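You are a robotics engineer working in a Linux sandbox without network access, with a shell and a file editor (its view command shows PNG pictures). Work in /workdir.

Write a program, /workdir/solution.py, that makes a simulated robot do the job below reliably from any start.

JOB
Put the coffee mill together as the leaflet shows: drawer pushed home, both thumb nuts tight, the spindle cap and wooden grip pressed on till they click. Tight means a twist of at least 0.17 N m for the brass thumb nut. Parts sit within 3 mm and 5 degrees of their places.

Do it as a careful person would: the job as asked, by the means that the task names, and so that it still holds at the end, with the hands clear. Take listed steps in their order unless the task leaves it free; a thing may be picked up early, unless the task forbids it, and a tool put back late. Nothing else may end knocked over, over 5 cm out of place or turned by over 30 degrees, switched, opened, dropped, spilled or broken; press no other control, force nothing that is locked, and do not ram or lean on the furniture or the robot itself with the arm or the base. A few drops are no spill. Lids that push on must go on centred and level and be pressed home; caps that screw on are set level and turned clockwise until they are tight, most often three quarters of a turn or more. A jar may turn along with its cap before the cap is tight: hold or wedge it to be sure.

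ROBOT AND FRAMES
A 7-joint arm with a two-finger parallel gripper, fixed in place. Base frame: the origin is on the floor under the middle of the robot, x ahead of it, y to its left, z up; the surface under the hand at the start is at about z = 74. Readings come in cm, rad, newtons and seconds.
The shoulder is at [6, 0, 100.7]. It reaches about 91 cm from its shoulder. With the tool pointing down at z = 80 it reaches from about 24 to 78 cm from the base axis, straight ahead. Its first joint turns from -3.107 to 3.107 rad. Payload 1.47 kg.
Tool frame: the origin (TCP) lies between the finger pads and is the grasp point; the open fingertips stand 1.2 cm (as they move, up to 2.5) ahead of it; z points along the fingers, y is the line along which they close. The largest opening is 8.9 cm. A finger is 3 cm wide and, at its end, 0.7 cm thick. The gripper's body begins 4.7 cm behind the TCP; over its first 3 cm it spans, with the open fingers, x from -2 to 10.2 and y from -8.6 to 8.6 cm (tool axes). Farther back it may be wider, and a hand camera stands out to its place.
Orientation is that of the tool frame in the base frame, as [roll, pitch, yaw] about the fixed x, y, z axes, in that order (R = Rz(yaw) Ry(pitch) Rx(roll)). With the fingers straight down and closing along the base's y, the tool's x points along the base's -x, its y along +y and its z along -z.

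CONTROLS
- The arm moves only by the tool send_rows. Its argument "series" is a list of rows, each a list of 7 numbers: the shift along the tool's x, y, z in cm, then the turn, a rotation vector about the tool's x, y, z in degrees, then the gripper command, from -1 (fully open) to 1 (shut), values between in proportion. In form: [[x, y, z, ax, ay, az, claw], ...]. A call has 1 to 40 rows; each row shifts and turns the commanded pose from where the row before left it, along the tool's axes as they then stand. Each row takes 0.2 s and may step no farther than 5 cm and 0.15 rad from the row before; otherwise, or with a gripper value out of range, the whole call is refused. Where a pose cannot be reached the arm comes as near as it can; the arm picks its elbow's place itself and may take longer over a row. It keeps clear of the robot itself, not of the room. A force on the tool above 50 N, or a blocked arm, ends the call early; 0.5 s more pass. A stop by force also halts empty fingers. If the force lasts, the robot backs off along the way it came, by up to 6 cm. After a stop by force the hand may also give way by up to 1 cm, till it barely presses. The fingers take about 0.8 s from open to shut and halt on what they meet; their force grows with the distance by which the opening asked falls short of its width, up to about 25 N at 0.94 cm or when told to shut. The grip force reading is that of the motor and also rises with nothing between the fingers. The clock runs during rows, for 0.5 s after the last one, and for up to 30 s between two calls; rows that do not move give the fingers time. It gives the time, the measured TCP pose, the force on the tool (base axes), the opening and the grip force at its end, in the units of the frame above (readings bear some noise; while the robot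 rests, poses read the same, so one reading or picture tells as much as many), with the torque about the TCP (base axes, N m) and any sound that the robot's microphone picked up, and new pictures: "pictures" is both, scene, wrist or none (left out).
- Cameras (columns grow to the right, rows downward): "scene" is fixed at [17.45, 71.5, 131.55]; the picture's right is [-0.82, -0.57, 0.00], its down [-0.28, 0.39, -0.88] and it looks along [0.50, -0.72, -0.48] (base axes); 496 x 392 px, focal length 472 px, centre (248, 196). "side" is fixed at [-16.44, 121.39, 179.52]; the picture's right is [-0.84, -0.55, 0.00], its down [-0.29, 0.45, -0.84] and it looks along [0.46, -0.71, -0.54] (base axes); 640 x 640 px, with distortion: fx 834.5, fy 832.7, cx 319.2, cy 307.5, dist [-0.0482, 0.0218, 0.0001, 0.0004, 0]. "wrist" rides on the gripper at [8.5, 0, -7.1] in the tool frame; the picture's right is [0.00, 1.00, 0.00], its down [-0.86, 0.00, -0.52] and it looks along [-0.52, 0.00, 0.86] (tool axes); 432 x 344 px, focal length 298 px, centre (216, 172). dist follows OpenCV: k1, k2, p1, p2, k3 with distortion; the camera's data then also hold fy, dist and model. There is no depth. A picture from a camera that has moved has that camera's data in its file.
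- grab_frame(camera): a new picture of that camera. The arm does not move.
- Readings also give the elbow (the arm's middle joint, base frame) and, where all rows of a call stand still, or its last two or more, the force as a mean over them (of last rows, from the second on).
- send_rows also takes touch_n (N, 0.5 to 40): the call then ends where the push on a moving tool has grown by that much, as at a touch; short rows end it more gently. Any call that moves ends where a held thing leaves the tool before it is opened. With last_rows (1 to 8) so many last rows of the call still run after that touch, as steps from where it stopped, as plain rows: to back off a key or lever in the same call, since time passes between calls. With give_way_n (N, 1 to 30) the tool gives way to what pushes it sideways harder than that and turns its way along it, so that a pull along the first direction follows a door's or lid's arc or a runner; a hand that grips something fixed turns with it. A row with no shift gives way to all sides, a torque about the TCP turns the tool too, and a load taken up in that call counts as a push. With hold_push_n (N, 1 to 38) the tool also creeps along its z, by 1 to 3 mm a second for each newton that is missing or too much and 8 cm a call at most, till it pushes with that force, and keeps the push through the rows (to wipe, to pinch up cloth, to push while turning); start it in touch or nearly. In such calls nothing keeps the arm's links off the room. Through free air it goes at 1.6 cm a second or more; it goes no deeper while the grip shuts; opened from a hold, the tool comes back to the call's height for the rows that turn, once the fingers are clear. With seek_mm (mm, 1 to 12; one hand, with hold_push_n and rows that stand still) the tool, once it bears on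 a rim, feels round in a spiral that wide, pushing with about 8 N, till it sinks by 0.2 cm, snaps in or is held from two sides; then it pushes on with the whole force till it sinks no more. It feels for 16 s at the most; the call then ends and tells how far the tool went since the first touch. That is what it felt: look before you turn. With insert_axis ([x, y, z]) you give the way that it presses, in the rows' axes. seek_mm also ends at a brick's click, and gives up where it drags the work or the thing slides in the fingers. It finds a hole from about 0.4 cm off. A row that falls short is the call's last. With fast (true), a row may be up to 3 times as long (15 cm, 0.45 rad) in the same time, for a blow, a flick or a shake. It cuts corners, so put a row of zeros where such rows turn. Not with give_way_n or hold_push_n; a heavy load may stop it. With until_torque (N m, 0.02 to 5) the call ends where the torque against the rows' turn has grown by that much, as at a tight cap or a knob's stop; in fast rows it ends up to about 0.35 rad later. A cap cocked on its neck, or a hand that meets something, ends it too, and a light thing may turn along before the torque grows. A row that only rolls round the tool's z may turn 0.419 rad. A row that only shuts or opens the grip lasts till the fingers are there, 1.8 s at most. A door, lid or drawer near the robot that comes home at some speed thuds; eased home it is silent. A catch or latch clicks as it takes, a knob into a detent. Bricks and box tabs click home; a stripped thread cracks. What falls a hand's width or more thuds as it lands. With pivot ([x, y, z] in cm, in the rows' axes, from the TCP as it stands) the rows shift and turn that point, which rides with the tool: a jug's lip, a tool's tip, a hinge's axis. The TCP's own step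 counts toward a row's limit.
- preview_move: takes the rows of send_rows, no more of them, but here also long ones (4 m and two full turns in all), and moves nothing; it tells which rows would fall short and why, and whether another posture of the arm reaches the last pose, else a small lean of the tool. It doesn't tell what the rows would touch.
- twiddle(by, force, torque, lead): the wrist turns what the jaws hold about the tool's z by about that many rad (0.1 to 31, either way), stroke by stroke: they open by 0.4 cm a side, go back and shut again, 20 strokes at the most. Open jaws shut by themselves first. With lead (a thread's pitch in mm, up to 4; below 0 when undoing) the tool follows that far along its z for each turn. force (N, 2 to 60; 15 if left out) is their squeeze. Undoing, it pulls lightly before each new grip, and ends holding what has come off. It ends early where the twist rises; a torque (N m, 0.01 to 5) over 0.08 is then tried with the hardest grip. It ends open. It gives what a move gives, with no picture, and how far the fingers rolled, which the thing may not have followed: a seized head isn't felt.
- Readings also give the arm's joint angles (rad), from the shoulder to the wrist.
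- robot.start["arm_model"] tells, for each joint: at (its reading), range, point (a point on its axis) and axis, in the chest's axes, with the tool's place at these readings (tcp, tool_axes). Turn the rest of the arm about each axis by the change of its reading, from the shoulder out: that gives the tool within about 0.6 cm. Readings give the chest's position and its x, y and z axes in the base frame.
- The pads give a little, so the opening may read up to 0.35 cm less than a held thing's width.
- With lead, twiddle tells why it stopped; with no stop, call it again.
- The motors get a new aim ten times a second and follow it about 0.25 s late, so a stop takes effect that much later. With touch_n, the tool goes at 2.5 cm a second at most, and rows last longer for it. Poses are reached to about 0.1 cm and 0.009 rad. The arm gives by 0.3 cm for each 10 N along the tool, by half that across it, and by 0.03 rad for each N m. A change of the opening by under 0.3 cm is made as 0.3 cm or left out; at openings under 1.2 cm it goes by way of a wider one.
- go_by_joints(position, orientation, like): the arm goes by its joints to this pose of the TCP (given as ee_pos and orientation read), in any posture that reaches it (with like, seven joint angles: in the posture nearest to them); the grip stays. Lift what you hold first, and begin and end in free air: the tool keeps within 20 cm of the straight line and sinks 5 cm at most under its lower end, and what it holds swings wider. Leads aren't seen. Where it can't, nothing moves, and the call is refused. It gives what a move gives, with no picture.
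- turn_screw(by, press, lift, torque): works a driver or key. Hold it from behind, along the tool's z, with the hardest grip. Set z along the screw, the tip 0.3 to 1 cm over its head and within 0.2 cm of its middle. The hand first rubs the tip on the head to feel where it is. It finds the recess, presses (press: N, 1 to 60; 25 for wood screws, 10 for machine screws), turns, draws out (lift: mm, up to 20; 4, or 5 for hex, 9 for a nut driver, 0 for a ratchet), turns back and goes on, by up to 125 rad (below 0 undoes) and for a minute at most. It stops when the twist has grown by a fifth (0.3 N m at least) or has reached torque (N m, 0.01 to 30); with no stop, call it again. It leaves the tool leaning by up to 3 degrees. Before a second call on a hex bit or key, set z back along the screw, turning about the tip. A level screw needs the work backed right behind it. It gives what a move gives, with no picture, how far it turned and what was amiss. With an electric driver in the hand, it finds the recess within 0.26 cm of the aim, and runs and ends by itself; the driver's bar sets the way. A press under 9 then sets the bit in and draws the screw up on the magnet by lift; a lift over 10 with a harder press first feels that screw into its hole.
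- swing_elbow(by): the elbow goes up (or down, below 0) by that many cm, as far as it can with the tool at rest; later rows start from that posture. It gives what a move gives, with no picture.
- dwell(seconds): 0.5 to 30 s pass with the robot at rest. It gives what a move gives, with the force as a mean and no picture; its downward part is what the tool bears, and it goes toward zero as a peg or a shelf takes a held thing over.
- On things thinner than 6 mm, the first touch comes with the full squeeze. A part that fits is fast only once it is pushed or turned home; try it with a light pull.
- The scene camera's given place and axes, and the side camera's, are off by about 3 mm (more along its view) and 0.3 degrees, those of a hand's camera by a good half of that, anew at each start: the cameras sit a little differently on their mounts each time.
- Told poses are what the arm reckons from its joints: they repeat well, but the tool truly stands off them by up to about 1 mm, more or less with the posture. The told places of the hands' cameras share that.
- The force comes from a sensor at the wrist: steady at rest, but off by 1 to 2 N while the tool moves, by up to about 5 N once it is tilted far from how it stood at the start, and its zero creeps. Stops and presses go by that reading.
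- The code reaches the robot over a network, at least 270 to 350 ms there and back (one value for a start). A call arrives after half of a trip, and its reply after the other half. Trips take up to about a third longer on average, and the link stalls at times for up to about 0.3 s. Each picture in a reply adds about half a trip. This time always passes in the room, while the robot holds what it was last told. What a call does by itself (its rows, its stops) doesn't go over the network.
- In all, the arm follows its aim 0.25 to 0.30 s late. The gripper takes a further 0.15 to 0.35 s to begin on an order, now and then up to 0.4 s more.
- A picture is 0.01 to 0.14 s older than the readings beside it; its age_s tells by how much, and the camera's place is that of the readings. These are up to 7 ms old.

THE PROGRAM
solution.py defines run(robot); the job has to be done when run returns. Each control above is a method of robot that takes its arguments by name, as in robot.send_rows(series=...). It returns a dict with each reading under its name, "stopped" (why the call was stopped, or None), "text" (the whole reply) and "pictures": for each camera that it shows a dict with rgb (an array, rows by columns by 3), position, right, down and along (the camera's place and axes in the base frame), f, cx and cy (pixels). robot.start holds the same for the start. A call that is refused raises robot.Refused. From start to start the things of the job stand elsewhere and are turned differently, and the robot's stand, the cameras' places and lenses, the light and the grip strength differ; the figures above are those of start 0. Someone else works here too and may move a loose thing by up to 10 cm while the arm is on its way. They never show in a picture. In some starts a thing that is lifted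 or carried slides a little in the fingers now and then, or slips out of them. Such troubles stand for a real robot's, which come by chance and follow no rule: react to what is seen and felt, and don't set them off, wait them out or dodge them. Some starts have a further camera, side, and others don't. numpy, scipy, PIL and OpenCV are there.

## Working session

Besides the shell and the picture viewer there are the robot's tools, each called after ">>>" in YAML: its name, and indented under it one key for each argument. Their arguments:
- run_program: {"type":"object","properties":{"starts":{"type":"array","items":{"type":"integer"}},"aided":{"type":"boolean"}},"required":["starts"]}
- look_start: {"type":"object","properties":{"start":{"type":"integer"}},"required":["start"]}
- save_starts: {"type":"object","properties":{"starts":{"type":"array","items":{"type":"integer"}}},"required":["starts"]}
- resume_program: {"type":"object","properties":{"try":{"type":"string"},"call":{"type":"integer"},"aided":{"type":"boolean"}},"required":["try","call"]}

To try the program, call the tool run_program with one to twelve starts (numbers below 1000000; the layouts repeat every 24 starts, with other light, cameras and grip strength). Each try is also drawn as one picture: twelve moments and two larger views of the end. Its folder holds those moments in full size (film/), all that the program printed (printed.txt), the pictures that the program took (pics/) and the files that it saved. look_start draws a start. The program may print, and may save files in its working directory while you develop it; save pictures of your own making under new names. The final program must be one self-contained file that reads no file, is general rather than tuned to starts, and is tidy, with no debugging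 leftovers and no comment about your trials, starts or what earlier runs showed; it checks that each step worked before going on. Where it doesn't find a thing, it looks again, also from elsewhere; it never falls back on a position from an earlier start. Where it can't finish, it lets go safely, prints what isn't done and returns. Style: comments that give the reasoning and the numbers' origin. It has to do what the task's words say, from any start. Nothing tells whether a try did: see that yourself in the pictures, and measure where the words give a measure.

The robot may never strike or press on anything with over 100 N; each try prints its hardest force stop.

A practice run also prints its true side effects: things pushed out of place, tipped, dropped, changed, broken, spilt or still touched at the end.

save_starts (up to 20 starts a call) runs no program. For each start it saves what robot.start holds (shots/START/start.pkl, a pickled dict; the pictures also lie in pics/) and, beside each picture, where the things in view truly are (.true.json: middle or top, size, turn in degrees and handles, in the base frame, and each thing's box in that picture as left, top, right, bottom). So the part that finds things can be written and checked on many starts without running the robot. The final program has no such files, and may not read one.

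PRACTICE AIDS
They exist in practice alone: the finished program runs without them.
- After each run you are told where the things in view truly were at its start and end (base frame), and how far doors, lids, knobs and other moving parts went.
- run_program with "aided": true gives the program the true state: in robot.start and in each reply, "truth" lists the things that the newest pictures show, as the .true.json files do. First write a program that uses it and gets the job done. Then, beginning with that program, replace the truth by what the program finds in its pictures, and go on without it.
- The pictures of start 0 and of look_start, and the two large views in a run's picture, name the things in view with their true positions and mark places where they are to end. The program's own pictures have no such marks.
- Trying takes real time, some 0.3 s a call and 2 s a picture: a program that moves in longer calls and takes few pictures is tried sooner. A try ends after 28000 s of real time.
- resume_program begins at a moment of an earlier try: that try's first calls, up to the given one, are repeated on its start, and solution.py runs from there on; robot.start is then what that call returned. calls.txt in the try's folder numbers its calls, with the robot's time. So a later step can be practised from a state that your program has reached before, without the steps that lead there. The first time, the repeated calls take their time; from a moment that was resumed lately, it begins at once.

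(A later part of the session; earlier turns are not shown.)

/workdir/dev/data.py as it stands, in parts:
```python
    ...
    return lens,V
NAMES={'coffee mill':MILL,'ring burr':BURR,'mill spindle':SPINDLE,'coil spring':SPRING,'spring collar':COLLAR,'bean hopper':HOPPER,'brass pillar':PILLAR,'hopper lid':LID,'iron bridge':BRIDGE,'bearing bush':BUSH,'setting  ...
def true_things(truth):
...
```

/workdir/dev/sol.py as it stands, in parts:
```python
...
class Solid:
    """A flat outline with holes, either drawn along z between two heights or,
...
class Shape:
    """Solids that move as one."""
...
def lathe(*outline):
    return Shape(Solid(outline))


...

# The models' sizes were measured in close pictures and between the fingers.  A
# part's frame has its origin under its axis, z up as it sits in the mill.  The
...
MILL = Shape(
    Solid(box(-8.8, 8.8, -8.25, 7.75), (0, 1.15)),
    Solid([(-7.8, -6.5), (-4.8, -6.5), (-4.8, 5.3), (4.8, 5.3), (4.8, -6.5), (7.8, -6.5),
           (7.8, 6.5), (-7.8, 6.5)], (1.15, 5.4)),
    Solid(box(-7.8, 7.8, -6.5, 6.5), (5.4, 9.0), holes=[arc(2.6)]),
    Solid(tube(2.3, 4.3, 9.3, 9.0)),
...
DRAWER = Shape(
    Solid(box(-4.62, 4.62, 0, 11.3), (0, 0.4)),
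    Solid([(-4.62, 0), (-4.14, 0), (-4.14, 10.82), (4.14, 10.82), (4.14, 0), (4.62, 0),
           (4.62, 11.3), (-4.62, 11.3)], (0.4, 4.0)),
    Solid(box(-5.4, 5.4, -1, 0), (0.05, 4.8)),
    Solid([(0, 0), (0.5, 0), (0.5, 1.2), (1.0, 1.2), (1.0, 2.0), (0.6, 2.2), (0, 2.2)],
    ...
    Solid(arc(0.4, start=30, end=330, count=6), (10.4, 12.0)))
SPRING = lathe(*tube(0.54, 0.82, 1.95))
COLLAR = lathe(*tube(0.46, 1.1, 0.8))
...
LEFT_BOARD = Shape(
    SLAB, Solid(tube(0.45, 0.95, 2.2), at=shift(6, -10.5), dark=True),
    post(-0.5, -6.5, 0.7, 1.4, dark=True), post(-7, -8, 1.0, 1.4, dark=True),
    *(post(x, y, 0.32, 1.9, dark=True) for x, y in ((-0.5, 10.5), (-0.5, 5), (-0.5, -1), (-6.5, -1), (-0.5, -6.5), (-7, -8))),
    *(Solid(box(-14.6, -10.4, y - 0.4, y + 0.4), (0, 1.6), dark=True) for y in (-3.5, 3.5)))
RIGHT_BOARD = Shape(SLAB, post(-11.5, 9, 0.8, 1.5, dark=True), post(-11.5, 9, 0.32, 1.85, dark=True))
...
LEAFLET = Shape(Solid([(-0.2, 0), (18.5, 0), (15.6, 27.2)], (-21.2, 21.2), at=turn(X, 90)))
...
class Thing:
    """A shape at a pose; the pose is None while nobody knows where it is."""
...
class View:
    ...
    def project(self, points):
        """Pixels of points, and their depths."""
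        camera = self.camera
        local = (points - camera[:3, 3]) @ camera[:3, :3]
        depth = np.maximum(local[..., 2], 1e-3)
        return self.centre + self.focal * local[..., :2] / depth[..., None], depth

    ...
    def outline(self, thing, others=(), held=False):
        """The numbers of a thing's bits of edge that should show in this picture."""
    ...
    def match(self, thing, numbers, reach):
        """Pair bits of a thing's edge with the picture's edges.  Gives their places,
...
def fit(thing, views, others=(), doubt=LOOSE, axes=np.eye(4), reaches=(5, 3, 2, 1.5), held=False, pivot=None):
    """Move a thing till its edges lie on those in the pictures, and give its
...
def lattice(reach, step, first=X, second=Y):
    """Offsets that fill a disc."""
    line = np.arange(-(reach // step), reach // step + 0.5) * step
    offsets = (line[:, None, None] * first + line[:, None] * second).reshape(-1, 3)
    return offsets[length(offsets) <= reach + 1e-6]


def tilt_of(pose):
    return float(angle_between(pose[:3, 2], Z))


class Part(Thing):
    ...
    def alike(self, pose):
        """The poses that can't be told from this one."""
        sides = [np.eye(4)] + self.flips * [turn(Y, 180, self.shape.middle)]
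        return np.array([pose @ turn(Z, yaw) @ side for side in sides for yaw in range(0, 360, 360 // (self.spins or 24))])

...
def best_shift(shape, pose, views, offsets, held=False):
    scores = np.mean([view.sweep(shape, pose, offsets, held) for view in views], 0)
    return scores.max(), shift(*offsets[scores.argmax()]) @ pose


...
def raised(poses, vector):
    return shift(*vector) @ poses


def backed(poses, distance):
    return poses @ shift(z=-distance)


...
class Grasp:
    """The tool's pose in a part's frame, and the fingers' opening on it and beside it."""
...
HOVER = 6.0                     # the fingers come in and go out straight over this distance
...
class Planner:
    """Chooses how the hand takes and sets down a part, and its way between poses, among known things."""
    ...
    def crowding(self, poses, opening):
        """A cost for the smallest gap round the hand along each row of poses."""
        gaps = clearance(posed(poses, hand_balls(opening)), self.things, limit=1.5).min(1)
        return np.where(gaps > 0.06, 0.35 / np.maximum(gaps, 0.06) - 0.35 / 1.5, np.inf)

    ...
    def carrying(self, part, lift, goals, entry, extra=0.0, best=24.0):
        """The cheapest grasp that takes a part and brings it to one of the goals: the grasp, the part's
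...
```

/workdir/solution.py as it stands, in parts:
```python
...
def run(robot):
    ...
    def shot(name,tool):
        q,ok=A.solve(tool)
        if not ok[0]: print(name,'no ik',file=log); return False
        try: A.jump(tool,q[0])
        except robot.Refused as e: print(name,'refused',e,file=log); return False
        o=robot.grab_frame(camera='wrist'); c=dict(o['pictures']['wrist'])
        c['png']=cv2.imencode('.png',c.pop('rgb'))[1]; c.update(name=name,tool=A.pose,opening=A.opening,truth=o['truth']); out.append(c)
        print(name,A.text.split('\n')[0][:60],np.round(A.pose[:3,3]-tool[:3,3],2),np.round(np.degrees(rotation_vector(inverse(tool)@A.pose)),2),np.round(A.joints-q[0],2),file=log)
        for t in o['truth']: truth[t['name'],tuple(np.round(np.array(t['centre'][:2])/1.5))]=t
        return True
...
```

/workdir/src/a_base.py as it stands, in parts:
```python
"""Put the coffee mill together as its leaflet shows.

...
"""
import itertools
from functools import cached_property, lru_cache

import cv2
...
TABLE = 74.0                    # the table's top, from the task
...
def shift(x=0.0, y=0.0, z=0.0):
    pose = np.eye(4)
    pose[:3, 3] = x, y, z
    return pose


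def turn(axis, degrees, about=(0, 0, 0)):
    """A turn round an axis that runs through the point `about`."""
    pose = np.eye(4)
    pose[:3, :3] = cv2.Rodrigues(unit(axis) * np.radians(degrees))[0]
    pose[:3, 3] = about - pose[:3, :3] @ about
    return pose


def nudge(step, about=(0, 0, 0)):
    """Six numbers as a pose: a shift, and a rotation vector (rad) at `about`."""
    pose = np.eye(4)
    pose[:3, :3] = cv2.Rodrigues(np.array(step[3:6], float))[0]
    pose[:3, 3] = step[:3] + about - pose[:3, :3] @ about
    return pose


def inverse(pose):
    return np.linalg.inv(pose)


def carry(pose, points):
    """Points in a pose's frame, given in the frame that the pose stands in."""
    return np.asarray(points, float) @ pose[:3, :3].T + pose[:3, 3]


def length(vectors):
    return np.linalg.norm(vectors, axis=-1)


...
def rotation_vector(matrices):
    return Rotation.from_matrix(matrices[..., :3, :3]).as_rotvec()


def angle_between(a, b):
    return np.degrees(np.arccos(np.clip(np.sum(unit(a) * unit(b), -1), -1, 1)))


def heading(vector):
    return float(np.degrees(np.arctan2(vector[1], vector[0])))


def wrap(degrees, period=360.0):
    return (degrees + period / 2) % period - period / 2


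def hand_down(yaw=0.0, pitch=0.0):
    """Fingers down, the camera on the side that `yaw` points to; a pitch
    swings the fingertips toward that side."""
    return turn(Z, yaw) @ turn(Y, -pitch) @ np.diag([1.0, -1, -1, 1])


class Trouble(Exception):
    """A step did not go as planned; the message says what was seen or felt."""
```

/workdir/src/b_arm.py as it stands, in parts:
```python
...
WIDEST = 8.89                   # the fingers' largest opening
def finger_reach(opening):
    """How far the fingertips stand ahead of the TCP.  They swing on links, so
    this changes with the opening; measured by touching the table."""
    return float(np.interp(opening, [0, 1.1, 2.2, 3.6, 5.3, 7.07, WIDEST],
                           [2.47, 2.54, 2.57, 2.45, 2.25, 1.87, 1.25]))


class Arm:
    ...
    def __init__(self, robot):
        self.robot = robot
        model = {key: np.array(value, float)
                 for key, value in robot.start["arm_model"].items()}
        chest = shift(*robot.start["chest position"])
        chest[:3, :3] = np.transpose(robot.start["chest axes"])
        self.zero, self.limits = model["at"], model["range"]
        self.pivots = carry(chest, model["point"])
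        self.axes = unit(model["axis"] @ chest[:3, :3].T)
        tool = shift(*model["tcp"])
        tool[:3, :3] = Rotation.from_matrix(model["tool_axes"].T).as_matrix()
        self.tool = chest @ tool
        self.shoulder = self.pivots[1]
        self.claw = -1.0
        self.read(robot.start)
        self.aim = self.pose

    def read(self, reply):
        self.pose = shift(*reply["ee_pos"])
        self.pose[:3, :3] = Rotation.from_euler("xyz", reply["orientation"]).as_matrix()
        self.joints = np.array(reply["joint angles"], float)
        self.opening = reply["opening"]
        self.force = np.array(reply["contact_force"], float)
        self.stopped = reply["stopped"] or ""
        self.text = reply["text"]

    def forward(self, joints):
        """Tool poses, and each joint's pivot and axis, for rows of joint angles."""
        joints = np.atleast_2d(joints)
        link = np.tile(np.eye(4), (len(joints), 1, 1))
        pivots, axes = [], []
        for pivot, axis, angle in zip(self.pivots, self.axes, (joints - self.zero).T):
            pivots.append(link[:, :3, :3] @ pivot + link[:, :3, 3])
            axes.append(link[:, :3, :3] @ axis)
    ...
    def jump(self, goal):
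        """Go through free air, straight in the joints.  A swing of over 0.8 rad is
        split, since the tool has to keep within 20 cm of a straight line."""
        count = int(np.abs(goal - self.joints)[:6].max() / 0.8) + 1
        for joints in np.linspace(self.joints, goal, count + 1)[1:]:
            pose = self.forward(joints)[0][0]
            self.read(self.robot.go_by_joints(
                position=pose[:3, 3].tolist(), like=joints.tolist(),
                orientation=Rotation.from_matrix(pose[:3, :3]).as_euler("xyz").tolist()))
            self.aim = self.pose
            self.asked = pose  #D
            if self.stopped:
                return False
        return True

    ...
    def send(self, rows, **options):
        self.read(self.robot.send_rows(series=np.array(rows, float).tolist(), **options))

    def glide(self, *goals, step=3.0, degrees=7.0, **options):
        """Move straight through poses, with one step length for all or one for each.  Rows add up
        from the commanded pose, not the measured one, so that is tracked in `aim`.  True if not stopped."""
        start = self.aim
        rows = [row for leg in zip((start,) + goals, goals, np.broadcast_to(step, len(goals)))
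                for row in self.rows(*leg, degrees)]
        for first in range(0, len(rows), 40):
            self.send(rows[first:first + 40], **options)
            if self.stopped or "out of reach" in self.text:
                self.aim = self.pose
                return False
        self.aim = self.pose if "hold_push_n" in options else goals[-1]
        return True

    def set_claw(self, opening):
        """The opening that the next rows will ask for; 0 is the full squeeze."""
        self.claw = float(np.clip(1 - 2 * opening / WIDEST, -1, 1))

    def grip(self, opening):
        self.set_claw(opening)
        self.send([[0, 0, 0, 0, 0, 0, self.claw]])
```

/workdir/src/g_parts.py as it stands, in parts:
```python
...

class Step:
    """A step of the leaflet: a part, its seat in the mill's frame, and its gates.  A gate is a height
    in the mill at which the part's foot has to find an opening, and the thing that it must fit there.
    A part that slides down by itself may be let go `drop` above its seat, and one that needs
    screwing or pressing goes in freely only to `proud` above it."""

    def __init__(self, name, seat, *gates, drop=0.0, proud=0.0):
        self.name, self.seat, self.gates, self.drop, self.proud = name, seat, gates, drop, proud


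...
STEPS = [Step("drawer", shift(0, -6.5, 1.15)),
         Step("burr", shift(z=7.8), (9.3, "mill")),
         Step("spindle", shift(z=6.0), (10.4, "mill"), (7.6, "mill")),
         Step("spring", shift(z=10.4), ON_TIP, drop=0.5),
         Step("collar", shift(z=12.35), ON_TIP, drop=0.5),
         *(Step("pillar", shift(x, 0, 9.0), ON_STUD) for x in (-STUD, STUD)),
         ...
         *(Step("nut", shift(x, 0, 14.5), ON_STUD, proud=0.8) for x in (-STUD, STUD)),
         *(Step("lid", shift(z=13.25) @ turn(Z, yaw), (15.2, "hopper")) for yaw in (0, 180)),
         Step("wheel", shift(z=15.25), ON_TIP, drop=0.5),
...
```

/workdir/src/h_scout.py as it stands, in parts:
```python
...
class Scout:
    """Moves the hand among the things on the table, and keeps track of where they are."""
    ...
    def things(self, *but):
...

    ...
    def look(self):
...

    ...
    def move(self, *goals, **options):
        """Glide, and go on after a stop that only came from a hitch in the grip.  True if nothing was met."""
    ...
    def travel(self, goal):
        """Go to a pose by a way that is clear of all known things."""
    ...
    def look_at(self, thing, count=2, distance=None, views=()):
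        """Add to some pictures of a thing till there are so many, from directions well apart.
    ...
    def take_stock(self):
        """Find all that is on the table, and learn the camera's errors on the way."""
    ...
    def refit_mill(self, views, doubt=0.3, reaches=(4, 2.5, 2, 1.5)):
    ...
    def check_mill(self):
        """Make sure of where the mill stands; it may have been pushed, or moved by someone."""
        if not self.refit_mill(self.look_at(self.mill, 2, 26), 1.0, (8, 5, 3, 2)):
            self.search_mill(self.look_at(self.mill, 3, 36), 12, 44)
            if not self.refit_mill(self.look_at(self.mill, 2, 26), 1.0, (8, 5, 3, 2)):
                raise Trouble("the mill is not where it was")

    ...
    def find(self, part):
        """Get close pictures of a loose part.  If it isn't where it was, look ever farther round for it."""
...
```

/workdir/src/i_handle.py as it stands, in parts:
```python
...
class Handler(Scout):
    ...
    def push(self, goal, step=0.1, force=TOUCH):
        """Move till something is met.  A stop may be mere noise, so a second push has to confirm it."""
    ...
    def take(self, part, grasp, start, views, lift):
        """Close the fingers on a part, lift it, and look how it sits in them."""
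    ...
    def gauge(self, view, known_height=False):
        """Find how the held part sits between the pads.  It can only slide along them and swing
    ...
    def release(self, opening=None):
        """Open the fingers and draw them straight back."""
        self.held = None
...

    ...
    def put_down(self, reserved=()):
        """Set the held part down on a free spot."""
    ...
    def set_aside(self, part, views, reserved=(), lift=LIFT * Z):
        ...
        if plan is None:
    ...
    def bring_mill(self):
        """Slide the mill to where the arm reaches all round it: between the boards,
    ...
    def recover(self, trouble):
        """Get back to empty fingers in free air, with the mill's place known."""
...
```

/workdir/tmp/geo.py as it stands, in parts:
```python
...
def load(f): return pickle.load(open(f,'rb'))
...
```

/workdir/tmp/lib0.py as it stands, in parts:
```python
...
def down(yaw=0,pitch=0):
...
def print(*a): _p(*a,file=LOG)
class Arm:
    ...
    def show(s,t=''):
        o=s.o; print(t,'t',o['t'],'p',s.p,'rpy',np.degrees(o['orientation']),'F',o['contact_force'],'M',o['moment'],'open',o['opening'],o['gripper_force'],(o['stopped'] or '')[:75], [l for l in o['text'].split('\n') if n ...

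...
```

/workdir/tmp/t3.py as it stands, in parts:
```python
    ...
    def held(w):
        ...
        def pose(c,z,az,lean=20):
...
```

```bash
cd /workdir; cat > src/j_job.py <<'E'


# ---------------------------------------------------------------- the job

# Where to try when a part misses an opening: the openings catch it from about 0.15 cm off.
PECKS = np.array([(0, 0, 0)] * 2 + [radius * turn(Z, angle)[:3, 0] for radius, angles in (
    (0.16, (0, 180, 60, 240, 120, 300)), (0.32, (0, 180, 45, 225, 135, 315, 90, 270))) for angle in angles])
# How far mounted parts can stray, as `doubt` of a fit: the spindle leans on its foot, and the crank sags.
PLAY = {"spindle": (0.06, 0.06, 0.001, 3, 3, 0.001), "crank": (0.15, 0.15, 0.15, 3, 3, 5)}
SLIDING = (0.15, 0.15, 0.001, 0.001, 0.001, 0.001)
SEATED = 0.22                   # the task allows 0.3 cm


class Job(Handler):
    """The steps of the leaflet."""

    def mounted(self, name):
        return next(part for part in self.parts if part.name == name and part.seat is not None)

    def frame(self, guide):
        """The mill's frame as it would be if a mounted part sat exactly in its seat."""
        return self.mill.pose if guide == "mill" else self.mounted(guide).pose @ inverse(self.mounted(guide).seat)

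    def refit_guide(self, guide, views):
        """Fit the mill, and the part on it that the next one has to fit."""
        if not self.refit_mill(views):
            raise Trouble("the mill is not where it was")
        if guide == "mill":
            return
        part = self.mounted(guide)
        others, starts = self.things(part) + [self.held] * bool(self.held), [part.pose]
        if guide == "spindle":  # till the bush is on, its end can be 1.5 cm to any side
            end = self.mill.pose @ part.seat
            x, y, _ = (inverse(end) @ best_shift(SPINDLE_END, end, views, lattice(1.7, 0.08))[1])[:3, 3] / 12
            starts.append(end @ nudge(np.array([0, 0, 0, -y, x, 0])))
        guesses = [Thing(part.shape, start) for start in starts]
        scores = [fit(guess, views, others, PLAY.get(guide, SLIDING), self.mill.pose, (4, 2.5, 2, 1.5), pivot=np.zeros(3))
                  for guess in guesses]
        part.pose = guesses[np.argmax(scores - 0.05 * np.arange(len(scores)))].pose
        LOG("guide", guide, np.round(scores, 2), (inverse(self.mill.pose) @ self.frame(guide))[:3, 3], np.degrees(rotation_vector(inverse(self.mill.pose) @ self.frame(guide))))  #D

    def work(self, poses, force=3.0):
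        """Move the held part through poses while it is pressed lightly down."""
        self.move(*poses, step=0.1, degrees=2, hold_push_n=force, insert_axis=(-self.arm.aim[2, :3]).tolist())

    def lower(self, step, goal):
        """Bring the held part down through its gates.  Part and gate are fitted in the same picture,
        so the errors of the camera and of the arm drop out."""
        arm, part = self.arm, self.held
        goal = inverse(self.mill.pose) @ goal
        middle = carry(goal, part.shape.middle)[2]
        floor = step.seat[2, 3] + middle - carry(step.seat, part.shape.middle)[2]

        def tool_at(gate, height, peck=PECKS[0]):
            aside = gate.aside * step.seat[:3, 1] + (height - floor) * Z
            return shift(*peck) @ self.frame(gate.guide) @ shift(*aside) @ goal @ inverse(self.hold)

        def foot(gate):
            return carry(inverse(self.frame(gate.guide)), part.middle)[2] - middle + floor

        def sight(gate, known_height=False):
            view = self.look()
            self.gauge(view, known_height)
            self.refit_guide(gate.guide, [view])
            SHOW("sight_" + part.name, [view], [part, self.mill] + [p for p in self.parts if p.seat is not None and p.name == gate.guide], self.things() + [part], True)  #D
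            if Planner(arm, self.things()).crowding(tool_at(gate, floor + 0.4)[None, None], self.grasp.width)[0] > 99:
                raise Trouble(f"the {part.name} has slid too far in the fingers")

        self.travel(tool_at(step.gates[0], step.gates[0].height + 2.2))
        for gate, below in zip(step.gates, [gate.height + 0.6 for gate in step.gates[1:]] + [floor]):
            inside = max(gate.height - 0.4, floor + 0.17)
            for number, peck in enumerate(PECKS):
                if number % 7 == 1:     # resting on the gate tells how deep the part sits in the fingers
                    error = foot(gate) - gate.height
                    self.hold = inverse(arm.pose) @ raised(part.pose, -error * (abs(error) < 0.35) * Z)
                    self.move(raised(arm.aim, (2.2 if gate == step.gates[0] else 0.6) * Z), step=0.5)
                elif number:
                    self.move(raised(arm.aim, 0.4 * Z), step=0.3)
                if not number or number % 7 == 1:
                    sight(gate, number > 0 and abs(error) < 0.35)
                if self.push(tool_at(gate, gate.height + 0.4, peck), 0.4):
                    self.push(tool_at(gate, max(gate.height - 0.7, floor - 0.3), peck))
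                LOG("gate", gate.height, number, round(foot(gate), 2), arm.force, (inverse(self.frame(gate.guide) @ step.seat) @ part.pose)[:2, 3])  #D
                if foot(gate) < inside:
                    break
            else:
                raise Trouble(f"the {part.name} does not go into its place")
            if below < foot(gate) - 0.6:
                self.push(tool_at(gate, below + 0.4, peck), 0.3)
            if foot(gate) > below - 0.1:
                self.push(tool_at(gate, below - 0.35 * (below == floor), peck))
            for radius in (0.12, 0.22):
                LOG("stall?", round(foot(gate), 2), below, arm.force)  #D
                if foot(gate) < below + 0.17:
                    break
                self.joggle(radius)
                self.push(tool_at(gate, below - 0.35 * (below == floor)))
        LOG("lowered", round(foot(gate), 2), floor, arm.force)  #D

    def joggle(self, radius):
        """Free a part that hangs on an edge: circle it, or twist the crank till its hexagon meets the spindle's."""
        start = self.arm.aim
        if self.held.name == "crank":
            self.work([turn(Z, angle, self.held.pose[:3, 3]) @ start for angle in (16, -16, 0)], 4)
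            self.work([turn(Z, angle, self.held.pose[:3, 3]) @ self.arm.aim for angle in (28, 0)], 4)
        else:
            self.work([raised(start, radius * turn(Z, angle)[:3, 0]) for angle in range(0, 720, 45)] + [start])

    def slide_in(self, step):
        """Set the drawer's far end on the mill's foot, which leads into the opening, and slide it in."""
        def tool_at(out, up, nose, aside=0.0):
            return (self.mill.pose @ step.seat @ shift(aside, -out, up)
                    @ turn(X, -nose, DRAWER.bounds[1]) @ inverse(self.hold))

        self.travel(tool_at(12.1, 2.5, 2))
        self.gauge(self.look())
        self.push(tool_at(12.1, 0.6, 2), 0.4)
        for up, aside in itertools.product((-0.08, 0.12), (0, 0.2, -0.2, 0.4, -0.4)):
            self.move(tool_at(11.9, up, 2, aside), step=0.2)
            entered = self.push(tool_at(10.3, up, 1.5, aside), 0.12, 5)
            LOG("drawer", up, aside, entered, carry(inverse(self.mill.pose), self.held.pose[:3, 3]), self.arm.force)  #D
            if entered:
                self.push(tool_at(DRAWER_OUT, 0.05, 0.3, aside / 2), 0.3, 6)
                LOG("drawer", carry(inverse(self.mill.pose), self.held.pose[:3, 3]), self.arm.force)  #D
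                if carry(inverse(self.mill.pose @ step.seat), self.held.pose[:3, 3])[1] > -DRAWER_OUT - 1:
                    return
        self.move(tool_at(12.1, 0.1, 2), tool_at(12.1, 3, 2), step=0.5)
        raise Trouble("the drawer does not go into its opening")

    def push_drawer(self, part, step):
        """Ease the drawer home with the edge of the shut fingers on its knob."""
        def tool_at(out):
            return (self.mill.pose @ step.seat @ shift(0, -4.7 - out, 1.75 + finger_reach(0)) @ hand_down(90))

        out = length(part.pose[:3, 3] - (self.mill.pose @ step.seat)[:3, 3])
        self.arm.grip(0)
        self.travel(backed(tool_at(out + 1), HOVER))
        if self.push(tool_at(out + 1), 0.5):
            self.push(tool_at(0.8), 0.3, 8)
            self.push(tool_at(-0.5), 0.08, 8)   # the mill itself slides at about 14 N
            LOG("pushed", (inverse(tool_at(0)) @ self.arm.pose)[:3, 3], self.arm.force)  #D
        self.move(self.arm.aim @ shift(-1))
        self.move(backed(self.arm.aim, HOVER + 2))

    def tighten(self, part, step):
        """Run the nut down its stud in strokes of the wrist; the thread advances about 0.1 cm a turn."""
        arm, stud = self.arm, carry(self.mill.pose, step.seat[:3, 3])
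        bearing = heading(stud - arm.shoulder)

        def tool_at(tips):
            return shift(*stud[:2], tips + finger_reach(2.4)) @ hand_down(bearing + 150)

        def spin(sense, **options):
            return arm.glide(*(arm.aim @ turn(Z, sense * angle) for angle in (100, 200, 300)), degrees=20, **options)

        tips = max(part.pose[2, 3] + 0.1, stud[2] + 0.35)   # they stay clear of the bridge
        arm.grip(3.6)
        self.travel(backed(tool_at(tips), HOVER))
        self.refit_guide("mill", [self.look()])
        stud = carry(self.mill.pose, step.seat[:3, 3])
        if not self.push(tool_at(tips), 0.3):
            self.move(backed(arm.aim, HOVER))
            raise Trouble("the fingers met something on their way to the nut")
        for stroke in range(14):
            arm.grip(0)
            free = spin(1, until_torque=0.2, **({"hold_push_n": 3} if stroke < 1 else {}))
            LOG("stroke", stroke, free, arm.opening, arm.pose[:3, 3] - stud, arm.force, arm.stopped[:50])  #D
            if not free:
                break
            arm.grip(3.5)
            spin(-1)
            tips = max(tips - 0.09, stud[2] + 0.35)
            arm.glide(tool_at(tips))
        arm.twiddle(by=6, lead=1.0, torque=TIGHT, force=25)
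        tight = "rose to the torque" in arm.stopped
        LOG("twiddle", arm.stopped, arm.text[-120:].replace("\n", "|"))  #D
        self.release(3.6)
        if not tight:
            raise Trouble("the nut has not come tight")

    def press(self, part, step):
        """Press on the part's top with the shut fingertips, harder and harder till it clicks."""
        arm, top = self.arm, carry(part.pose, part.shape.bounds[1, 2] * Z)
        tool = shift(*top + finger_reach(0) * Z) @ hand_down(heading(top - arm.shoulder))
        if "snap" in arm.heard:
            return
        arm.grip(0)
        self.travel(backed(tool, 3))
        self.push(backed(tool, 0.5), 0.4)
        self.push(backed(tool, -0.8))
        for force in (8, 14, 20, 26, 32, 38):
            arm.send([[0, 0, 0, 0, 0, 0, 1]] * 12, hold_push_n=force)
            LOG("press", force, arm.pose[:3, 3] - tool[:3, 3], arm.force, arm.heard)  #D
            if "snap" in arm.heard:
                break
        else:                   # a push fit may need 45 N; plain rows stop by themselves at 50
            arm.send([[0, 0, 0.1, 0, 0, 0, 1]] * 8)
        arm.aim = arm.pose
        self.move(backed(tool, 0.5), step=0.3)
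        self.move(backed(tool, 4))
        if "snap" not in arm.heard:
            raise Trouble(f"the {part.name} has not clicked")

    def examine(self, part, step):
        """Look at a part on the mill.  Gives how far short of its seat it is; one that is out of line counts as loose."""
        guide = step.gates[-1].guide if step.gates else "mill"
        views = self.look_at(part)
        self.refit_guide(guide, views)
        seat, others = self.frame(guide) @ step.seat, self.things(part)
        way = seat[:3, 2] if step.gates else -seat[:3, 1]
        found = []
        for start in (part.pose, best_shift(part.shape, seat, views, np.arange(-0.2, 9, 0.1)[:, None] * way)[1]):
            guess = Thing(part.shape, start)
            found.append((fit(guess, views, others, (0.4, 0.4, 0.4, 5, 5, 5 if part.spins else 0.001), start), guess.pose))
        worth, part.pose = max(found, key=first)
        error = part.pose[:3, 3] - seat[:3, 3]
        short, aside = error @ way, length(np.cross(error, way))
        askew = max(angle_between(part.pose[:3, k], seat[:3, k]) for k in ((0, 2) if part.name == "lid" else (2,)))
        LOG("examine", part.name, [round(f[0], 2) for f in found], "short %.2f aside %.2f askew %.1f" % (short, aside, askew))  #D
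        SHOW("examine_" + part.name, views, [part], others)  #D
        if worth < 0.3 or aside > 0.35 or askew > (10 if "spindle" in (guide, part.name) else 5):
            part.seat = None
            raise Trouble(f"the {part.name} is not in line with its place")
        return short

    def mount(self, part, step):
        """Take a loose part and put it on the mill.  If no grasp does for both, it is first moved to a handier spot."""
        views = self.find(part)
        seat = self.mill.pose @ step.seat
        lift = LIFT * Z
        if step.gates:
            if length((part.middle - carry(seat, part.shape.middle))[:2]) < 1.5:    # it hangs above its seat
                lift = max(LIFT, TABLE + step.gates[0].height + 1 - carry(part.pose, part.shape.skin)[:, 2].min()) * Z
            entry = (step.gates[0].height - step.seat[2, 3] + 2.2) * Z
            drops = [(drop, 2 * drop) for drop in sorted({0, step.drop})]
            goals = np.concatenate([part.alike(raised(seat, (step.proud + drop) * Z)) for drop, _ in drops])
            costs = np.repeat([cost for _, cost in drops], len(goals) // len(drops))
        else:
            entry, goals, costs = (DRAWER_OUT - 12) * seat[:3, 1], (seat @ shift(0, -DRAWER_OUT))[None], 0
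        planner = self.planner(part)
        plan = planner.carrying(part, lift, goals, costs, entry)
        LOG("plan", part.name, round(planner.cost, 1), plan and (round(plan[0].cost, 1), round(angle_between((plan[1] @ plan[0].tool)[:3, 2], -Z)), round(angle_between((plan[2] @ plan[0].tool)[:3, 2], -Z))))  #D
        if plan is None:
            return self.set_aside(part, views, lift=lift)
        self.arm.heard = ""
        self.take(part, *plan[:2], views, lift)
        if step.gates:
            self.lower(step, plan[2])
        else:
            self.slide_in(step)
        self.release()
        # From here on its pose is kept close to the seat's, whichever way round it went on.
        part.seat, part.pose = step.seat, raised(seat, part.middle - carry(seat, part.shape.middle))

    def do(self, step):
        """Carry out a step, and look that it has worked."""
        finish = {"drawer": self.push_drawer, "nut": self.tighten, "cap": self.press, "grip": self.press}.get(step.name)
        seat = carry(self.mill.pose, step.seat[:3, 3])
        part = min((part for part in self.parts if part.name == step.name and part.seat is None),
                   key=lambda part: 999 if part.pose is None else length(part.middle - seat))
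        for _ in range(10):
            try:
                if part.seat is None:
                    self.mount(part, step)
                if part.seat is None:
                    continue
                short = self.examine(part, step)
                if finish and short < step.proud + (0.4 if step.gates else 7):
                    finish(part, step)
                    short = self.examine(part, step)
                if short < SEATED:
                    return
                part.seat = part.seat if step.name == "drawer" else None
                raise Trouble(f"the {part.name} is {short:.1f} cm short of its seat")
            except Trouble as trouble:
                self.recover(trouble)
        raise Trouble(f"the {part.name} did not get into its place")

    def withdraw(self):
        """Leave the hand empty and well above the mill."""
        try:
            if self.held:
                self.put_down()
            self.travel(shift(self.arm.shoulder[0] + 36, 0, 110) @ hand_down())
        except Trouble as trouble:
            print("The hand stays where it is:", trouble)
        self.arm.grip(WIDEST)


def run(robot):
    job, steps = Job(robot), list(STEPS)
    try:
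        job.take_stock()
        job.bring_mill()
        while steps:
            CHECKPOINT(job, steps)  #D
            job.do(steps[0])
            steps.pop(0)
        print("The mill is put together.")
    except Trouble as trouble:
        print(f"Stopped: {trouble}.  Not done:", ", ".join(step.name for step in steps))
    job.withdraw()
E
python - <<'E'
s=open('/workdir/src/g_parts.py').read()
s=s.replace('''class Step:
    """A step of the leaflet: a part, its seat in the mill's frame, and its gates.  A gate is a height
    in the mill at which the part's foot has to find an opening, and the thing that it must fit there.
    A part that slides down by itself may be let go `drop` above its seat, and one that needs
    screwing or pressing goes in freely only to `proud` above it."""
''','''DRAWER_OUT = 4.5                # the drawer is let go this far out; its weight is then over the mill's foot
TIGHT = 0.25                    # N m; the task asks for 0.17

# A height in the mill at which a part's foot has to find an opening, the thing
# that it must fit there, and how far to the back of its seat it should pass.
Gate = namedtuple("Gate", "height guide aside", defaults=[0.0])


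class Step:
    """A step of the leaflet: a part, its seat in the mill's frame, and its gates.  A part that
    slides down by itself may be let go `drop` above its seat, and one that has to be
    screwed or pressed goes in freely only to `proud` above it."""
''').replace("self.name, self.seat, self.gates, self.drop, self.proud = name, seat, gates, drop, proud","self.name, self.seat, self.drop, self.proud = name, seat, drop, proud\n        self.gates = [Gate(*gate) for gate in gates]")
s=s.replace('(15.2, "hopper"))','(15.2, "hopper", 0.25), (13.6, "hopper"))').replace("ends\n\n\nDRAWER_OUT","ends\nDRAWER_OUT")
open('/workdir/src/g_parts.py','w').write(s)
s=open('/workdir/src/a_base.py').read().replace("import itertools\n","import itertools\nfrom collections import namedtuple\n")
open('/workdir/src/a_base.py','w').write(s)
s=open('/workdir/src/c_shapes.py').read().replace("SPRING = ","SPINDLE_END = lathe((0, 9), (0.38, 9), (0.38, 12), (0.3, 12), (0.3, 13.15), (0.2, 13.3), (0, 13.3))\nSPRING = ")
open('/workdir/src/c_shapes.py','w').write(s)
s=open('/workdir/src/b_arm.py').read()
s=s.replace("""        self.claw = -1.0
""","""        self.claw, self.heard = -1.0, ""
""").replace("""        self.text = reply["text"]
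""","""        self.text = reply["text"]
        self.heard += "".join(line for line in self.text.splitlines() if line.startswith("heard"))

    def call(self, control, **arguments):
        try:
            self.read(getattr(self.robot, control)(**arguments))
        except self.robot.Refused as refusal:
            raise Trouble(f"{control} was refused: {refusal}") from None
""").replace("""            self.read(self.robot.go_by_joints(
                position=pose[:3, 3].tolist(), like=joints.tolist(),
                orientation=Rotation.from_matrix(pose[:3, :3]).as_euler("xyz").tolist()))
""","""            self.call("go_by_joints", position=pose[:3, 3].tolist(), like=joints.tolist(),
                      orientation=Rotation.from_matrix(pose[:3, :3]).as_euler("xyz").tolist())
""").replace("""        self.read(self.robot.send_rows(series=np.array(rows, float).tolist(), **options))
""","""        self.call("send_rows", series=np.array(rows, float).tolist(), **options)

    def twiddle(self, **arguments):
        self.call("twiddle", **arguments)
        self.aim = self.pose
""")
s=s.replace("""    def set_claw(self, opening):
        \"\"\"The opening that the next rows will ask for; 0 is the full squeeze.\"\"\"
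        self.claw = float(np.clip(1 - 2 * opening / WIDEST, -1, 1))

    def grip(self, opening):
        self.set_claw(opening)
""","""    def grip(self, opening):
        \"\"\"Bring the fingers to an opening; 0 is the full squeeze.\"\"\"
        self.claw = float(np.clip(1 - 2 * opening / WIDEST, -1, 1))
""")
s=s.replace("""        self.aim = self.pose if "hold_push_n" in options else goals[-1]
""","""        LOG("   glide", len(rows), "miss", self.pose[:3, 3] - goals[-1][:3, 3], np.degrees(rotation_vector(inverse(goals[-1]) @ self.pose)), *(["after jump", start[:3, 3] - self.asked[:3, 3]] if getattr(self, "asked", None) is not None else [])); self.asked = None  #D
        self.aim = self.pose if "hold_push_n" in options else goals[-1]
""")
open('/workdir/src/b_arm.py','w').write(s)
E
cat > dev/wrap.py <<'E'


# ======== dev wrapper
import pickle, time, traceback, os, sys
np.set_printoptions(precision=2, suppress=True, linewidth=200, legacy="1.25")
_log = None; _state = dict(t=0, n=0, pic=0, truth=[], job=None)
_NAMES = {'mill': 'coffee mill', 'burr': 'ring burr', 'spindle': 'mill spindle', 'spring': 'coil spring', 'collar': 'spring collar', 'hopper': 'bean hopper', 'pillar': 'brass pillar', 'lid': 'hopper lid', 'bridge': 'iron bridge', 'bush': 'bearing bush', 'wheel': 'setting wheel', 'washer': 'fibre washer', 'crank': 'crank handle', 'drawer': 'mill drawer', 'nut': 'brass thumb nut', 'cap': 'spindle cap', 'grip': 'wooden grip'}
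def LOG(*a):
    if _log: print(f"{_state['t']:6.1f} #{_state['n']}", *a, file=_log)
def _draw(view, things, others, held):
    k = 2; im = cv2.resize((255 * (view.rgb[..., ::-1] / 255.) ** .7).astype(np.uint8), None, fx=k, fy=k, interpolation=cv2.INTER_CUBIC)
    for i, t in enumerate(things):
        if t.pose is None: continue
        n = view.outline(t, [x for x in others if x is not t], held and i == 0)
        pts, _, miss, _ = view.match(t, n, 2)
        for p, m in zip(view.project(pts)[0], miss): cv2.circle(im, tuple(np.int32(((p + .5) * k - .5) * 8)), 7, (0, 255, 0) if abs(m) < 1 else (0, 0, 255), -1, 16, 3)
    return im
def SHOW(name, views, things, others, held=False):
    if not _log: return
    os.makedirs('show', exist_ok=True)
    cv2.imwrite(f"show/{_state['n']:04d}_{name}.jpg", np.hstack([_draw(v, things, others, held) for v in views[:3]]), [cv2.IMWRITE_JPEG_QUALITY, 85])
    _save(f"show/{_state['n']:04d}_{name}.pkl", views=[v.number for v in views], things=[t.pose for t in things])
    for t in things:
        true = [x for x in _state['truth'] if x['name'] == _NAMES.get(getattr(t, 'name', name.split('_')[-1] if t.shape is not MILL else 'mill'))]
        if true and t.pose is not None and t.shape is not MILL:
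            x = min(true, key=lambda x: length(x['centre'] - t.middle))
            LOG('      true', x['name'], x['centre'], 'tilt', x['tilt'], 'yaw', x['yaw'], 'mine-true', t.middle - x['centre'], 'tilt', round(tilt_of(t.pose), 1))
def _save(path, **more):
    j = _state['job']
    pickle.dump(dict(n=_state['n'], error=j.lens.error, mount=j.lens.mount, tint=j.lens.table_tint, boards=[b.pose for b in j.boards], mill=j.mill.pose, others=[(None if o.shape is LEAFLET else o.shape.solids[0].loops[0], o.pose) for o in j.others],
        parts=[(p.pose, p.seat, p.last) for p in j.parts], held=j.held and j.parts.index(j.held), hold=j.hold, grasp=j.grasp and vars(j.grasp), claw=j.arm.claw, aim=j.arm.aim, model=_state['model'], **more), open(path, 'wb'))
def _load(j, d):
    j.lens.error, j.lens.mount, j.lens.table_tint = d['error'], d['mount'], d['tint']
    j.boards = [Thing(s, p) for s, p in zip((LEFT_BOARD, RIGHT_BOARD), d['boards'])]; j.mill.pose = d['mill']
    j.others = [Thing(LEAFLET if o is None else Shape(Solid(o, (0, 4))), p) for o, p in d['others']]
    for p, v in zip(j.parts, d['parts']): p.pose, p.seat, p.last = v
    j.held = None if d['held'] is None else j.parts[d['held']]; j.hold = d['hold']; j.grasp = d['grasp'] and Grasp(**d['grasp']); j.arm.claw, j.arm.aim = d['claw'], d['aim']
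def CHECKPOINT(job, steps):
    LOG('=====', steps[0].name, 'cpu', round(time.process_time())); _save(f'step{len(STEPS) - len(steps):02d}.pkl', step=len(STEPS) - len(steps))
class _Robot:
    def __init__(s, robot): s.r, s.start, s.Refused = robot, dict(robot.start), robot.Refused
    def __getattr__(s, name):
        def call(**k):
            _state['n'] += 1
            try: o = getattr(s.r, name)(**k)
            except s.Refused as e: _state['n'] -= 1; LOG('REFUSED', name, e); raise
            _state['t'] = o.get('t', _state['t'])
            if name == 'grab_frame': _state['truth'] = o.get('truth', [])
            odd = [l for l in o['text'].split('\n') if not l.startswith(('stopped', 't:', 'ee_', 'orient', 'contact', 'moment', 'opening', 'gripper_f', 'joint', 'elbow', 'chest', 'mean force', 'stops so far'))]
            if name != 'grab_frame' and (odd or o['stopped'] and 'as much as was asked' not in o['stopped']): LOG('   !', name, (o['stopped'] or '')[:90], odd, 'open', o['opening'])
            return o
        return call
_look = Scout.look
def _looking(self):
    v = _look(self); v.number = _state['n']; os.makedirs('views', exist_ok=True)
    pickle.dump(dict(png=cv2.imencode('.png', v.rgb)[1], told=v.told, f=v.focal, centre=v.centre, opening=v.opening, truth=_state['truth']), open(f'views/{v.number:04d}.pkl', 'wb')); return v
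Scout.look = _looking
_init = Scout.__init__
def _initing(self, robot): _state['job'] = self; _init(self, robot)
Scout.__init__ = _initing
_run = run
def run(robot):
    global _log
    _log = open('log.txt', 'w', buffering=1); robot = _Robot(robot)
    try:
        if 'arm_model' not in robot.start:
            d = pickle.load(open(open('/workdir/dev/resume.txt').read().strip(), 'rb')); robot.start.update(d['model']); _state['n'] = d['n']; _state['model'] = d['model']
            robot.start['pictures'] = dict(wrist=dict(position=[0, 0, 0], right=X, down=Y, along=Z))
            def stock(job):
                _load(job, d); del STEPS[:d['step']]
            Job.take_stock = stock; Job.bring_mill = lambda job: None
            job = Job(robot); _load(job, d); steps = STEPS[d['step']:]
            try:
                while steps: CHECKPOINT(job, steps); job.do(steps[0]); steps.pop(0)
            except Trouble as t: print('Stopped', t)
            job.withdraw()
        else:
            _state['model'] = {k: robot.start[k] for k in ('arm_model', 'chest position', 'chest axes')}
            _run(robot)
    except Exception:
        LOG(traceback.format_exc()); print('CRASH', traceback.format_exc()[-600:])
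    LOG('END cpu', round(time.process_time()))
E
cat > dev/build.sh <<'E'
#!/bin/bash
# build.sh [dev|final] -> solution.py ; always also dev/sol.py (with the dev wrapper)
cd /workdir; cat src/[a-z]_*.py dev/wrap.py > dev/sol.py
if [ "$1" = dev ]; then cp dev/sol.py solution.py; elif [ "$1" = final ]; then cat src/[a-z]_*.py | grep -v '#D$' > solution.py; fi
python -m py_compile dev/sol.py solution.py; python -m pyflakes dev/sol.py 2>/dev/null
E
sed -i '/def stock(job):/,/Job.take_stock = stock/d' dev/wrap.py; bash dev/build.sh dev; rm -rf __pycache__; python -c "import pyflakes" ; df -h /workdir | tail -1; du -sh runs
```

```text
/dev/vda        252G  2.3G   79G   3% /
743M	runsTraceback (most recent call last):
  File "<string>", line 1, in <module>
    import pyflakes
ModuleNotFoundError: No module named 'pyflakes'
```

>>> run_program:
  starts: [120,121,124,139]
  aided: true

```text
start 120: the program ran to its end; ended at 587 s after 349 calls; force stops 0; side effects: none; picture: runs/031_start120/film.png
truly, at the start (base frame, cm): coffee mill middle [70.3, -8.8, 81.9], turned -91.0 degrees; ring burr middle [75.4, 10.9, 76.1], turned 180.0 degrees; mill spindle middle [74.5, 5.5, 81.4], turned -90.0 degrees; coil spring middle [70.1, 3.9, 75.8], turned 165.0 degrees; spring collar middle [68.0, 9.5, 75.8], turned -90.0 degrees; bean hopper middle [80.6, 31.7, 76.5], turned -128.0 degrees; brass pillar middle [69.6, 33.1, 76.3], turned 31.0 degrees; hopper lid middle [80.1, -31.2, 75.9], turned -90.0 degrees; brass pillar middle [68.5, 24.8, 77.1], turned -10.0 degrees; hopper lid middle [69.4, -27.5, 75.9], turned 105.0 degrees; iron bridge middle [56.0, 16.0, 76.0], turned -90.0 degrees; bearing bush middle [58.4, 31.2, 74.7], turned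 79.0 degrees; setting wheel middle [61.5, 8.0, 75.8], turned -90.0 degrees; fibre washer middle [57.0, -29.0, 75.7], turned -90.0 degrees; crank handle middle [63.5, -31.0, 76.4], turned -90.0 degrees; mill drawer middle [73.2, -55.0, 76.9], turned 104.0 degrees
truly, at the end (base frame, cm): coffee mill middle [55.7, -11.0, 81.9], turned -90.0 degrees; ring burr middle [75.4, 10.9, 76.1], turned 180.0 degrees; mill spindle middle [74.5, 5.5, 81.4], turned -90.0 degrees; coil spring middle [70.1, 3.9, 75.8], turned 165.0 degrees; spring collar middle [68.0, 9.5, 75.8], turned -90.0 degrees; bean hopper middle [80.6, 31.7, 76.5], turned -128.0 degrees; brass pillar middle [69.6, 33.1, 76.3], turned 31.0 degrees; hopper lid middle [80.1, -31.2, 75.9], turned -90.0 degrees; brass pillar middle [68.5, 24.8, 77.1], turned -10.0 degrees; hopper lid middle [69.4, -27.5, 75.9], turned 104.0 degrees; iron bridge middle [56.0, 16.0, 76.0], turned -90.0 degrees; bearing bush middle [58.4, 31.2, 74.7], turned 79.0 degrees; setting wheel middle [61.5, 8.0, 75.8], turned -90.0 degrees; fibre washer middle [57.0, -29.0, 75.7], turned -90.0 degrees; crank handle middle [63.5, -31.0, 76.4], turned -90.0 degrees; mill drawer middle [41.6, -35.8, 76.4], turned 132.0 degrees
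Trying again: there is no clear way for the hand
Trying again: there is no clear way for the hand
Trying again: there is no clear way for the hand
Trying again: there is no clear way for the hand
Trying again: there is no clear way for the hand
Trying again: there is no clear way for the hand
Trying again: there is no clear way for the hand
Trying again: there is no clear way for the hand
Trying again: the fingers closed to 0.0 cm on the drawer, not to 1.0
Stopped: the drawer did not get into its place.  Not done: drawer, burr, spindle, spring, collar, pillar, pillar, hopper, bridge, bush, nut, nut, lid, lid, wheel, washer, crank, cap, grip

start 121: the program ran to its end; ended at 711 s after 426 calls; force stops 0; side effects: none; picture: runs/031_start121/film.png
truly, at the start (base frame, cm): coffee mill middle [67.5, -3.1, 81.9], turned 87.0 degrees; ring burr middle [71.9, 21.6, 76.1], turned 140.0 degrees; mill spindle middle [69.5, 15.5, 81.4], turned -90.0 degrees; coil spring middle [70.6, 9.8, 75.0], turned 24.0 degrees; spring collar middle [63.0, 19.5, 75.8], turned -90.0 degrees; bean hopper middle [71.5, 41.1, 76.6], turned -82.0 degrees; brass pillar middle [70.0, 28.4, 77.1], turned 61.0 degrees; hopper lid middle [75.1, -21.2, 75.9], turned -90.0 degrees; brass pillar middle [62.5, 8.8, 76.3], turned -126.0 degrees; hopper lid middle [67.3, -21.2, 75.9], turned -90.0 degrees; iron bridge middle [51.0, 26.0, 76.0], turned -90.0 degrees; bearing bush middle [59.8, 44.0, 74.7], turned 110.0 degrees; setting wheel middle [56.5, 18.0, 75.8], turned -90.0 degrees; fibre washer middle [52.0, -19.0, 75.7], turned -90.0 degrees; crank handle middle [58.5, -21.0, 76.4], turned -90.0 degrees; mill drawer middle [68.7, -42.9, 77.0], turned -2.0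 degrees
truly, at the end (base frame, cm): coffee mill middle [55.8, -1.0, 81.9], turned -90.0 degrees; ring burr middle [71.9, 21.6, 76.1], turned 140.0 degrees; mill spindle middle [69.5, 15.5, 81.4], turned -90.0 degrees; coil spring middle [70.6, 9.8, 75.0], turned 24.0 degrees; spring collar middle [63.0, 19.5, 75.8], turned -90.0 degrees; bean hopper middle [71.5, 41.1, 76.6], turned -82.0 degrees; brass pillar middle [70.0, 28.4, 77.1], turned 61.0 degrees; hopper lid middle [75.1, -21.2, 75.9], turned -90.0 degrees; brass pillar middle [38.1, 14.0, 76.3], turned 177.0 degrees; hopper lid middle [67.3, -21.2, 75.9], turned -90.0 degrees; iron bridge middle [51.0, 26.0, 76.0], turned -90.0 degrees; bearing bush middle [59.8, 44.0, 74.7], turned 110.0 degrees; setting wheel middle [56.5, 18.0, 75.8], turned -90.0 degrees; fibre washer middle [52.0, -19.0, 75.7], turned -90.0 degrees; crank handle middle [58.5, -21.0, 76.4], turned -90.0 degrees; mill drawer middle [34.1, -44.1, 76.4], turned -57.0 degrees
Trying again: there is no clear way for the hand
Trying again: there is no clear way for the hand
Trying again: there is no clear way for the hand
Trying again: there is no clear way for the hand
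Trying again: there is no clear way for the hand
Trying again: there is no clear way for the hand
Trying again: there is no clear way for the hand
Trying again: there is no clear way for the hand
Trying again: there is no clear way for the hand
Trying again: there is no clear way for the hand
Stopped: the drawer did not get into its place.  Not done: drawer, burr, spindle, spring, collar, pillar, pillar, hopper, bridge, bush, nut, nut, lid, lid, wheel, washer, crank, cap, grip

start 124: the program ran to its end; ended at 576 s after 352 calls; force stops 0; side effects: none; picture: runs/031_start124/film.png
truly, at the start (base frame, cm): coffee mill middle [59.0, -15.0, 81.9], turned 173.0 degrees; ring burr middle [81.5, 22.2, 75.3], turned 179.0 degrees; mill spindle middle [69.5, 0.5, 81.4], turned -90.0 degrees; coil spring middle [74.6, -0.6, 75.8], turned 63.0 degrees; spring collar middle [63.0, 4.5, 75.8], turned -90.0 degrees; bean hopper middle [70.8, 15.5, 76.9], turned -72.0 degrees; brass pillar middle [61.5, 1.0, 77.1], turned -67.0 degrees; hopper lid middle [75.1, -36.2, 75.9], turned -90.0 degrees; brass pillar middle [61.9, 28.1, 74.8], turned -180.0 degrees; hopper lid middle [67.3, -36.2, 75.9], turned -90.0 degrees; iron bridge middle [51.0, 11.0, 76.0], turned -90.0 degrees; bearing bush middle [56.6, 15.4, 75.5], turned 129.0 degrees; setting wheel middle [56.5, 3.0, 75.8], turned -90.0 degrees; fibre washer middle [52.0, -34.0, 75.7], turned -90.0 degrees; crank handle middle [58.5, -36.0, 76.4], turned -90.0 degrees; mill drawer middle [64.0, -54.3, 77.2], turned 115.0 degrees
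truly, at the end (base frame, cm): coffee mill middle [55.7, -16.2, 81.9], turned -92.0 degrees; ring burr middle [81.5, 22.2, 75.3], turned 179.0 degrees; mill spindle middle [69.5, 0.5, 81.4], turned -90.0 degrees; coil spring middle [74.6, -0.6, 75.8], turned 63.0 degrees; spring collar middle [63.0, 4.5, 75.8], turned -90.0 degrees; bean hopper middle [70.8, 15.5, 76.9], turned -72.0 degrees; brass pillar middle [61.5, 1.0, 77.1], turned -67.0 degrees; hopper lid middle [75.1, -36.2, 75.9], turned -90.0 degrees; brass pillar middle [61.9, 28.1, 74.8], turned -180.0 degrees; hopper lid middle [67.3, -36.2, 75.9], turned -90.0 degrees; iron bridge middle [51.0, 11.0, 76.0], turned -90.0 degrees; bearing bush middle [56.6, 15.4, 75.5], turned 129.0 degrees; setting wheel middle [56.5, 3.0, 75.8], turned -90.0 degrees; fibre washer middle [52.0, -34.0, 75.7], turned -90.0 degrees; crank handle middle [58.5, -36.0, 76.4], turned -90.0 degrees; mill drawer middle [33.9, -32.1, 76.4], turned 131.0 degrees
Trying again: there is no clear way for the hand
Trying again: the fingers closed to 0.5 cm on the drawer, not to 1.0
Trying again: there is no clear way for the hand
Trying again: there is no clear way for the hand
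Trying again: there is no clear way for the hand
Trying again: there is no clear way for the hand
Trying again: there is no clear way for the hand
Trying again: there is no clear way for the hand
Trying again: there is no clear way for the hand
Trying again: there is no clear way for the hand
Stopped: the drawer did not get into its place.  Not done: drawer, burr, spindle, spring, collar, pillar, pillar, hopper, bridge, bush, nut, nut, lid, lid, wheel, washer, crank, cap, grip

start 139: the program ran to its end; ended at 595 s after 351 calls; force stops 0; side effects: none; picture: runs/031_start139/film.png
truly, at the start (base frame, cm): coffee mill middle [59.6, 4.1, 81.9], turned -93.0 degrees; ring burr middle [75.9, 14.1, 75.3], turned 127.0 degrees; mill spindle middle [69.5, 20.5, 81.4], turned -90.0 degrees; coil spring middle [62.3, 43.0, 75.8], turned 91.0 degrees; spring collar middle [63.0, 24.5, 75.8], turned -90.0 degrees; bean hopper middle [72.9, 42.4, 76.9], turned -80.0 degrees; brass pillar middle [66.6, 16.3, 76.3], turned 89.0 degrees; hopper lid middle [75.1, -16.2, 75.9], turned -90.0 degrees; brass pillar middle [62.3, 50.8, 76.3], turned 74.0 degrees; hopper lid middle [64.4, -13.2, 75.9], turned -82.0 degrees; iron bridge middle [51.0, 31.0, 76.0], turned -90.0 degrees; bearing bush middle [49.2, 42.6, 75.5], turned -78.0 degrees; setting wheel middle [56.5, 23.0, 75.8], turned -90.0 degrees; fibre washer middle [52.0, -14.0, 75.7], turned -90.0 degrees; crank handle middle [58.5, -16.0, 76.4], turned -90.0 degrees; mill drawer middle [69.8, -31.9, 77.2], turned -81.0 degrees
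truly, at the end (base frame, cm): coffee mill middle [55.6, 4.1, 81.9], turned -91.0 degrees; ring burr middle [75.9, 14.1, 75.3], turned 127.0 degrees; mill spindle middle [69.5, 20.5, 81.4], turned -90.0 degrees; coil spring middle [62.3, 43.0, 75.8], turned 91.0 degrees; spring collar middle [63.0, 24.5, 75.8], turned -90.0 degrees; bean hopper middle [72.9, 42.4, 76.9], turned -80.0 degrees; brass pillar middle [66.6, 16.3, 76.3], turned 89.0 degrees; hopper lid middle [75.1, -16.2, 75.9], turned -90.0 degrees; brass pillar middle [62.3, 50.8, 76.3], turned 74.0 degrees; hopper lid middle [64.4, -13.2, 75.9], turned -82.0 degrees; iron bridge middle [51.0, 31.0, 76.0], turned -90.0 degrees; bearing bush middle [49.2, 42.6, 75.5], turned -78.0 degrees; setting wheel middle [56.5, 23.0, 75.8], turned -90.0 degrees; fibre washer middle [52.0, -14.0, 75.7], turned -90.0 degrees; crank handle middle [58.5, -16.0, 76.4], turned -90.0 degrees; mill drawer middle [34.1, -20.0, 76.4], turned -35.0 degrees
Trying again: there is no clear way for the hand
Trying again: there is no clear way for the hand
Trying again: there is no clear way for the hand
Trying again: there is no clear way for the hand
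Trying again: there is no clear way for the hand
Trying again: there is no clear way for the hand
Trying again: there is no clear way for the hand
Trying again: there is no clear way for the hand
Trying again: there is no clear way for the hand
Trying again: there is no clear way for the hand
Stopped: the drawer did not get into its place.  Not done: drawer, burr, spindle, spring, collar, pillar, pillar, hopper, bridge, bush, nut, nut, lid, lid, wheel, washer, crank, cap, grip
```

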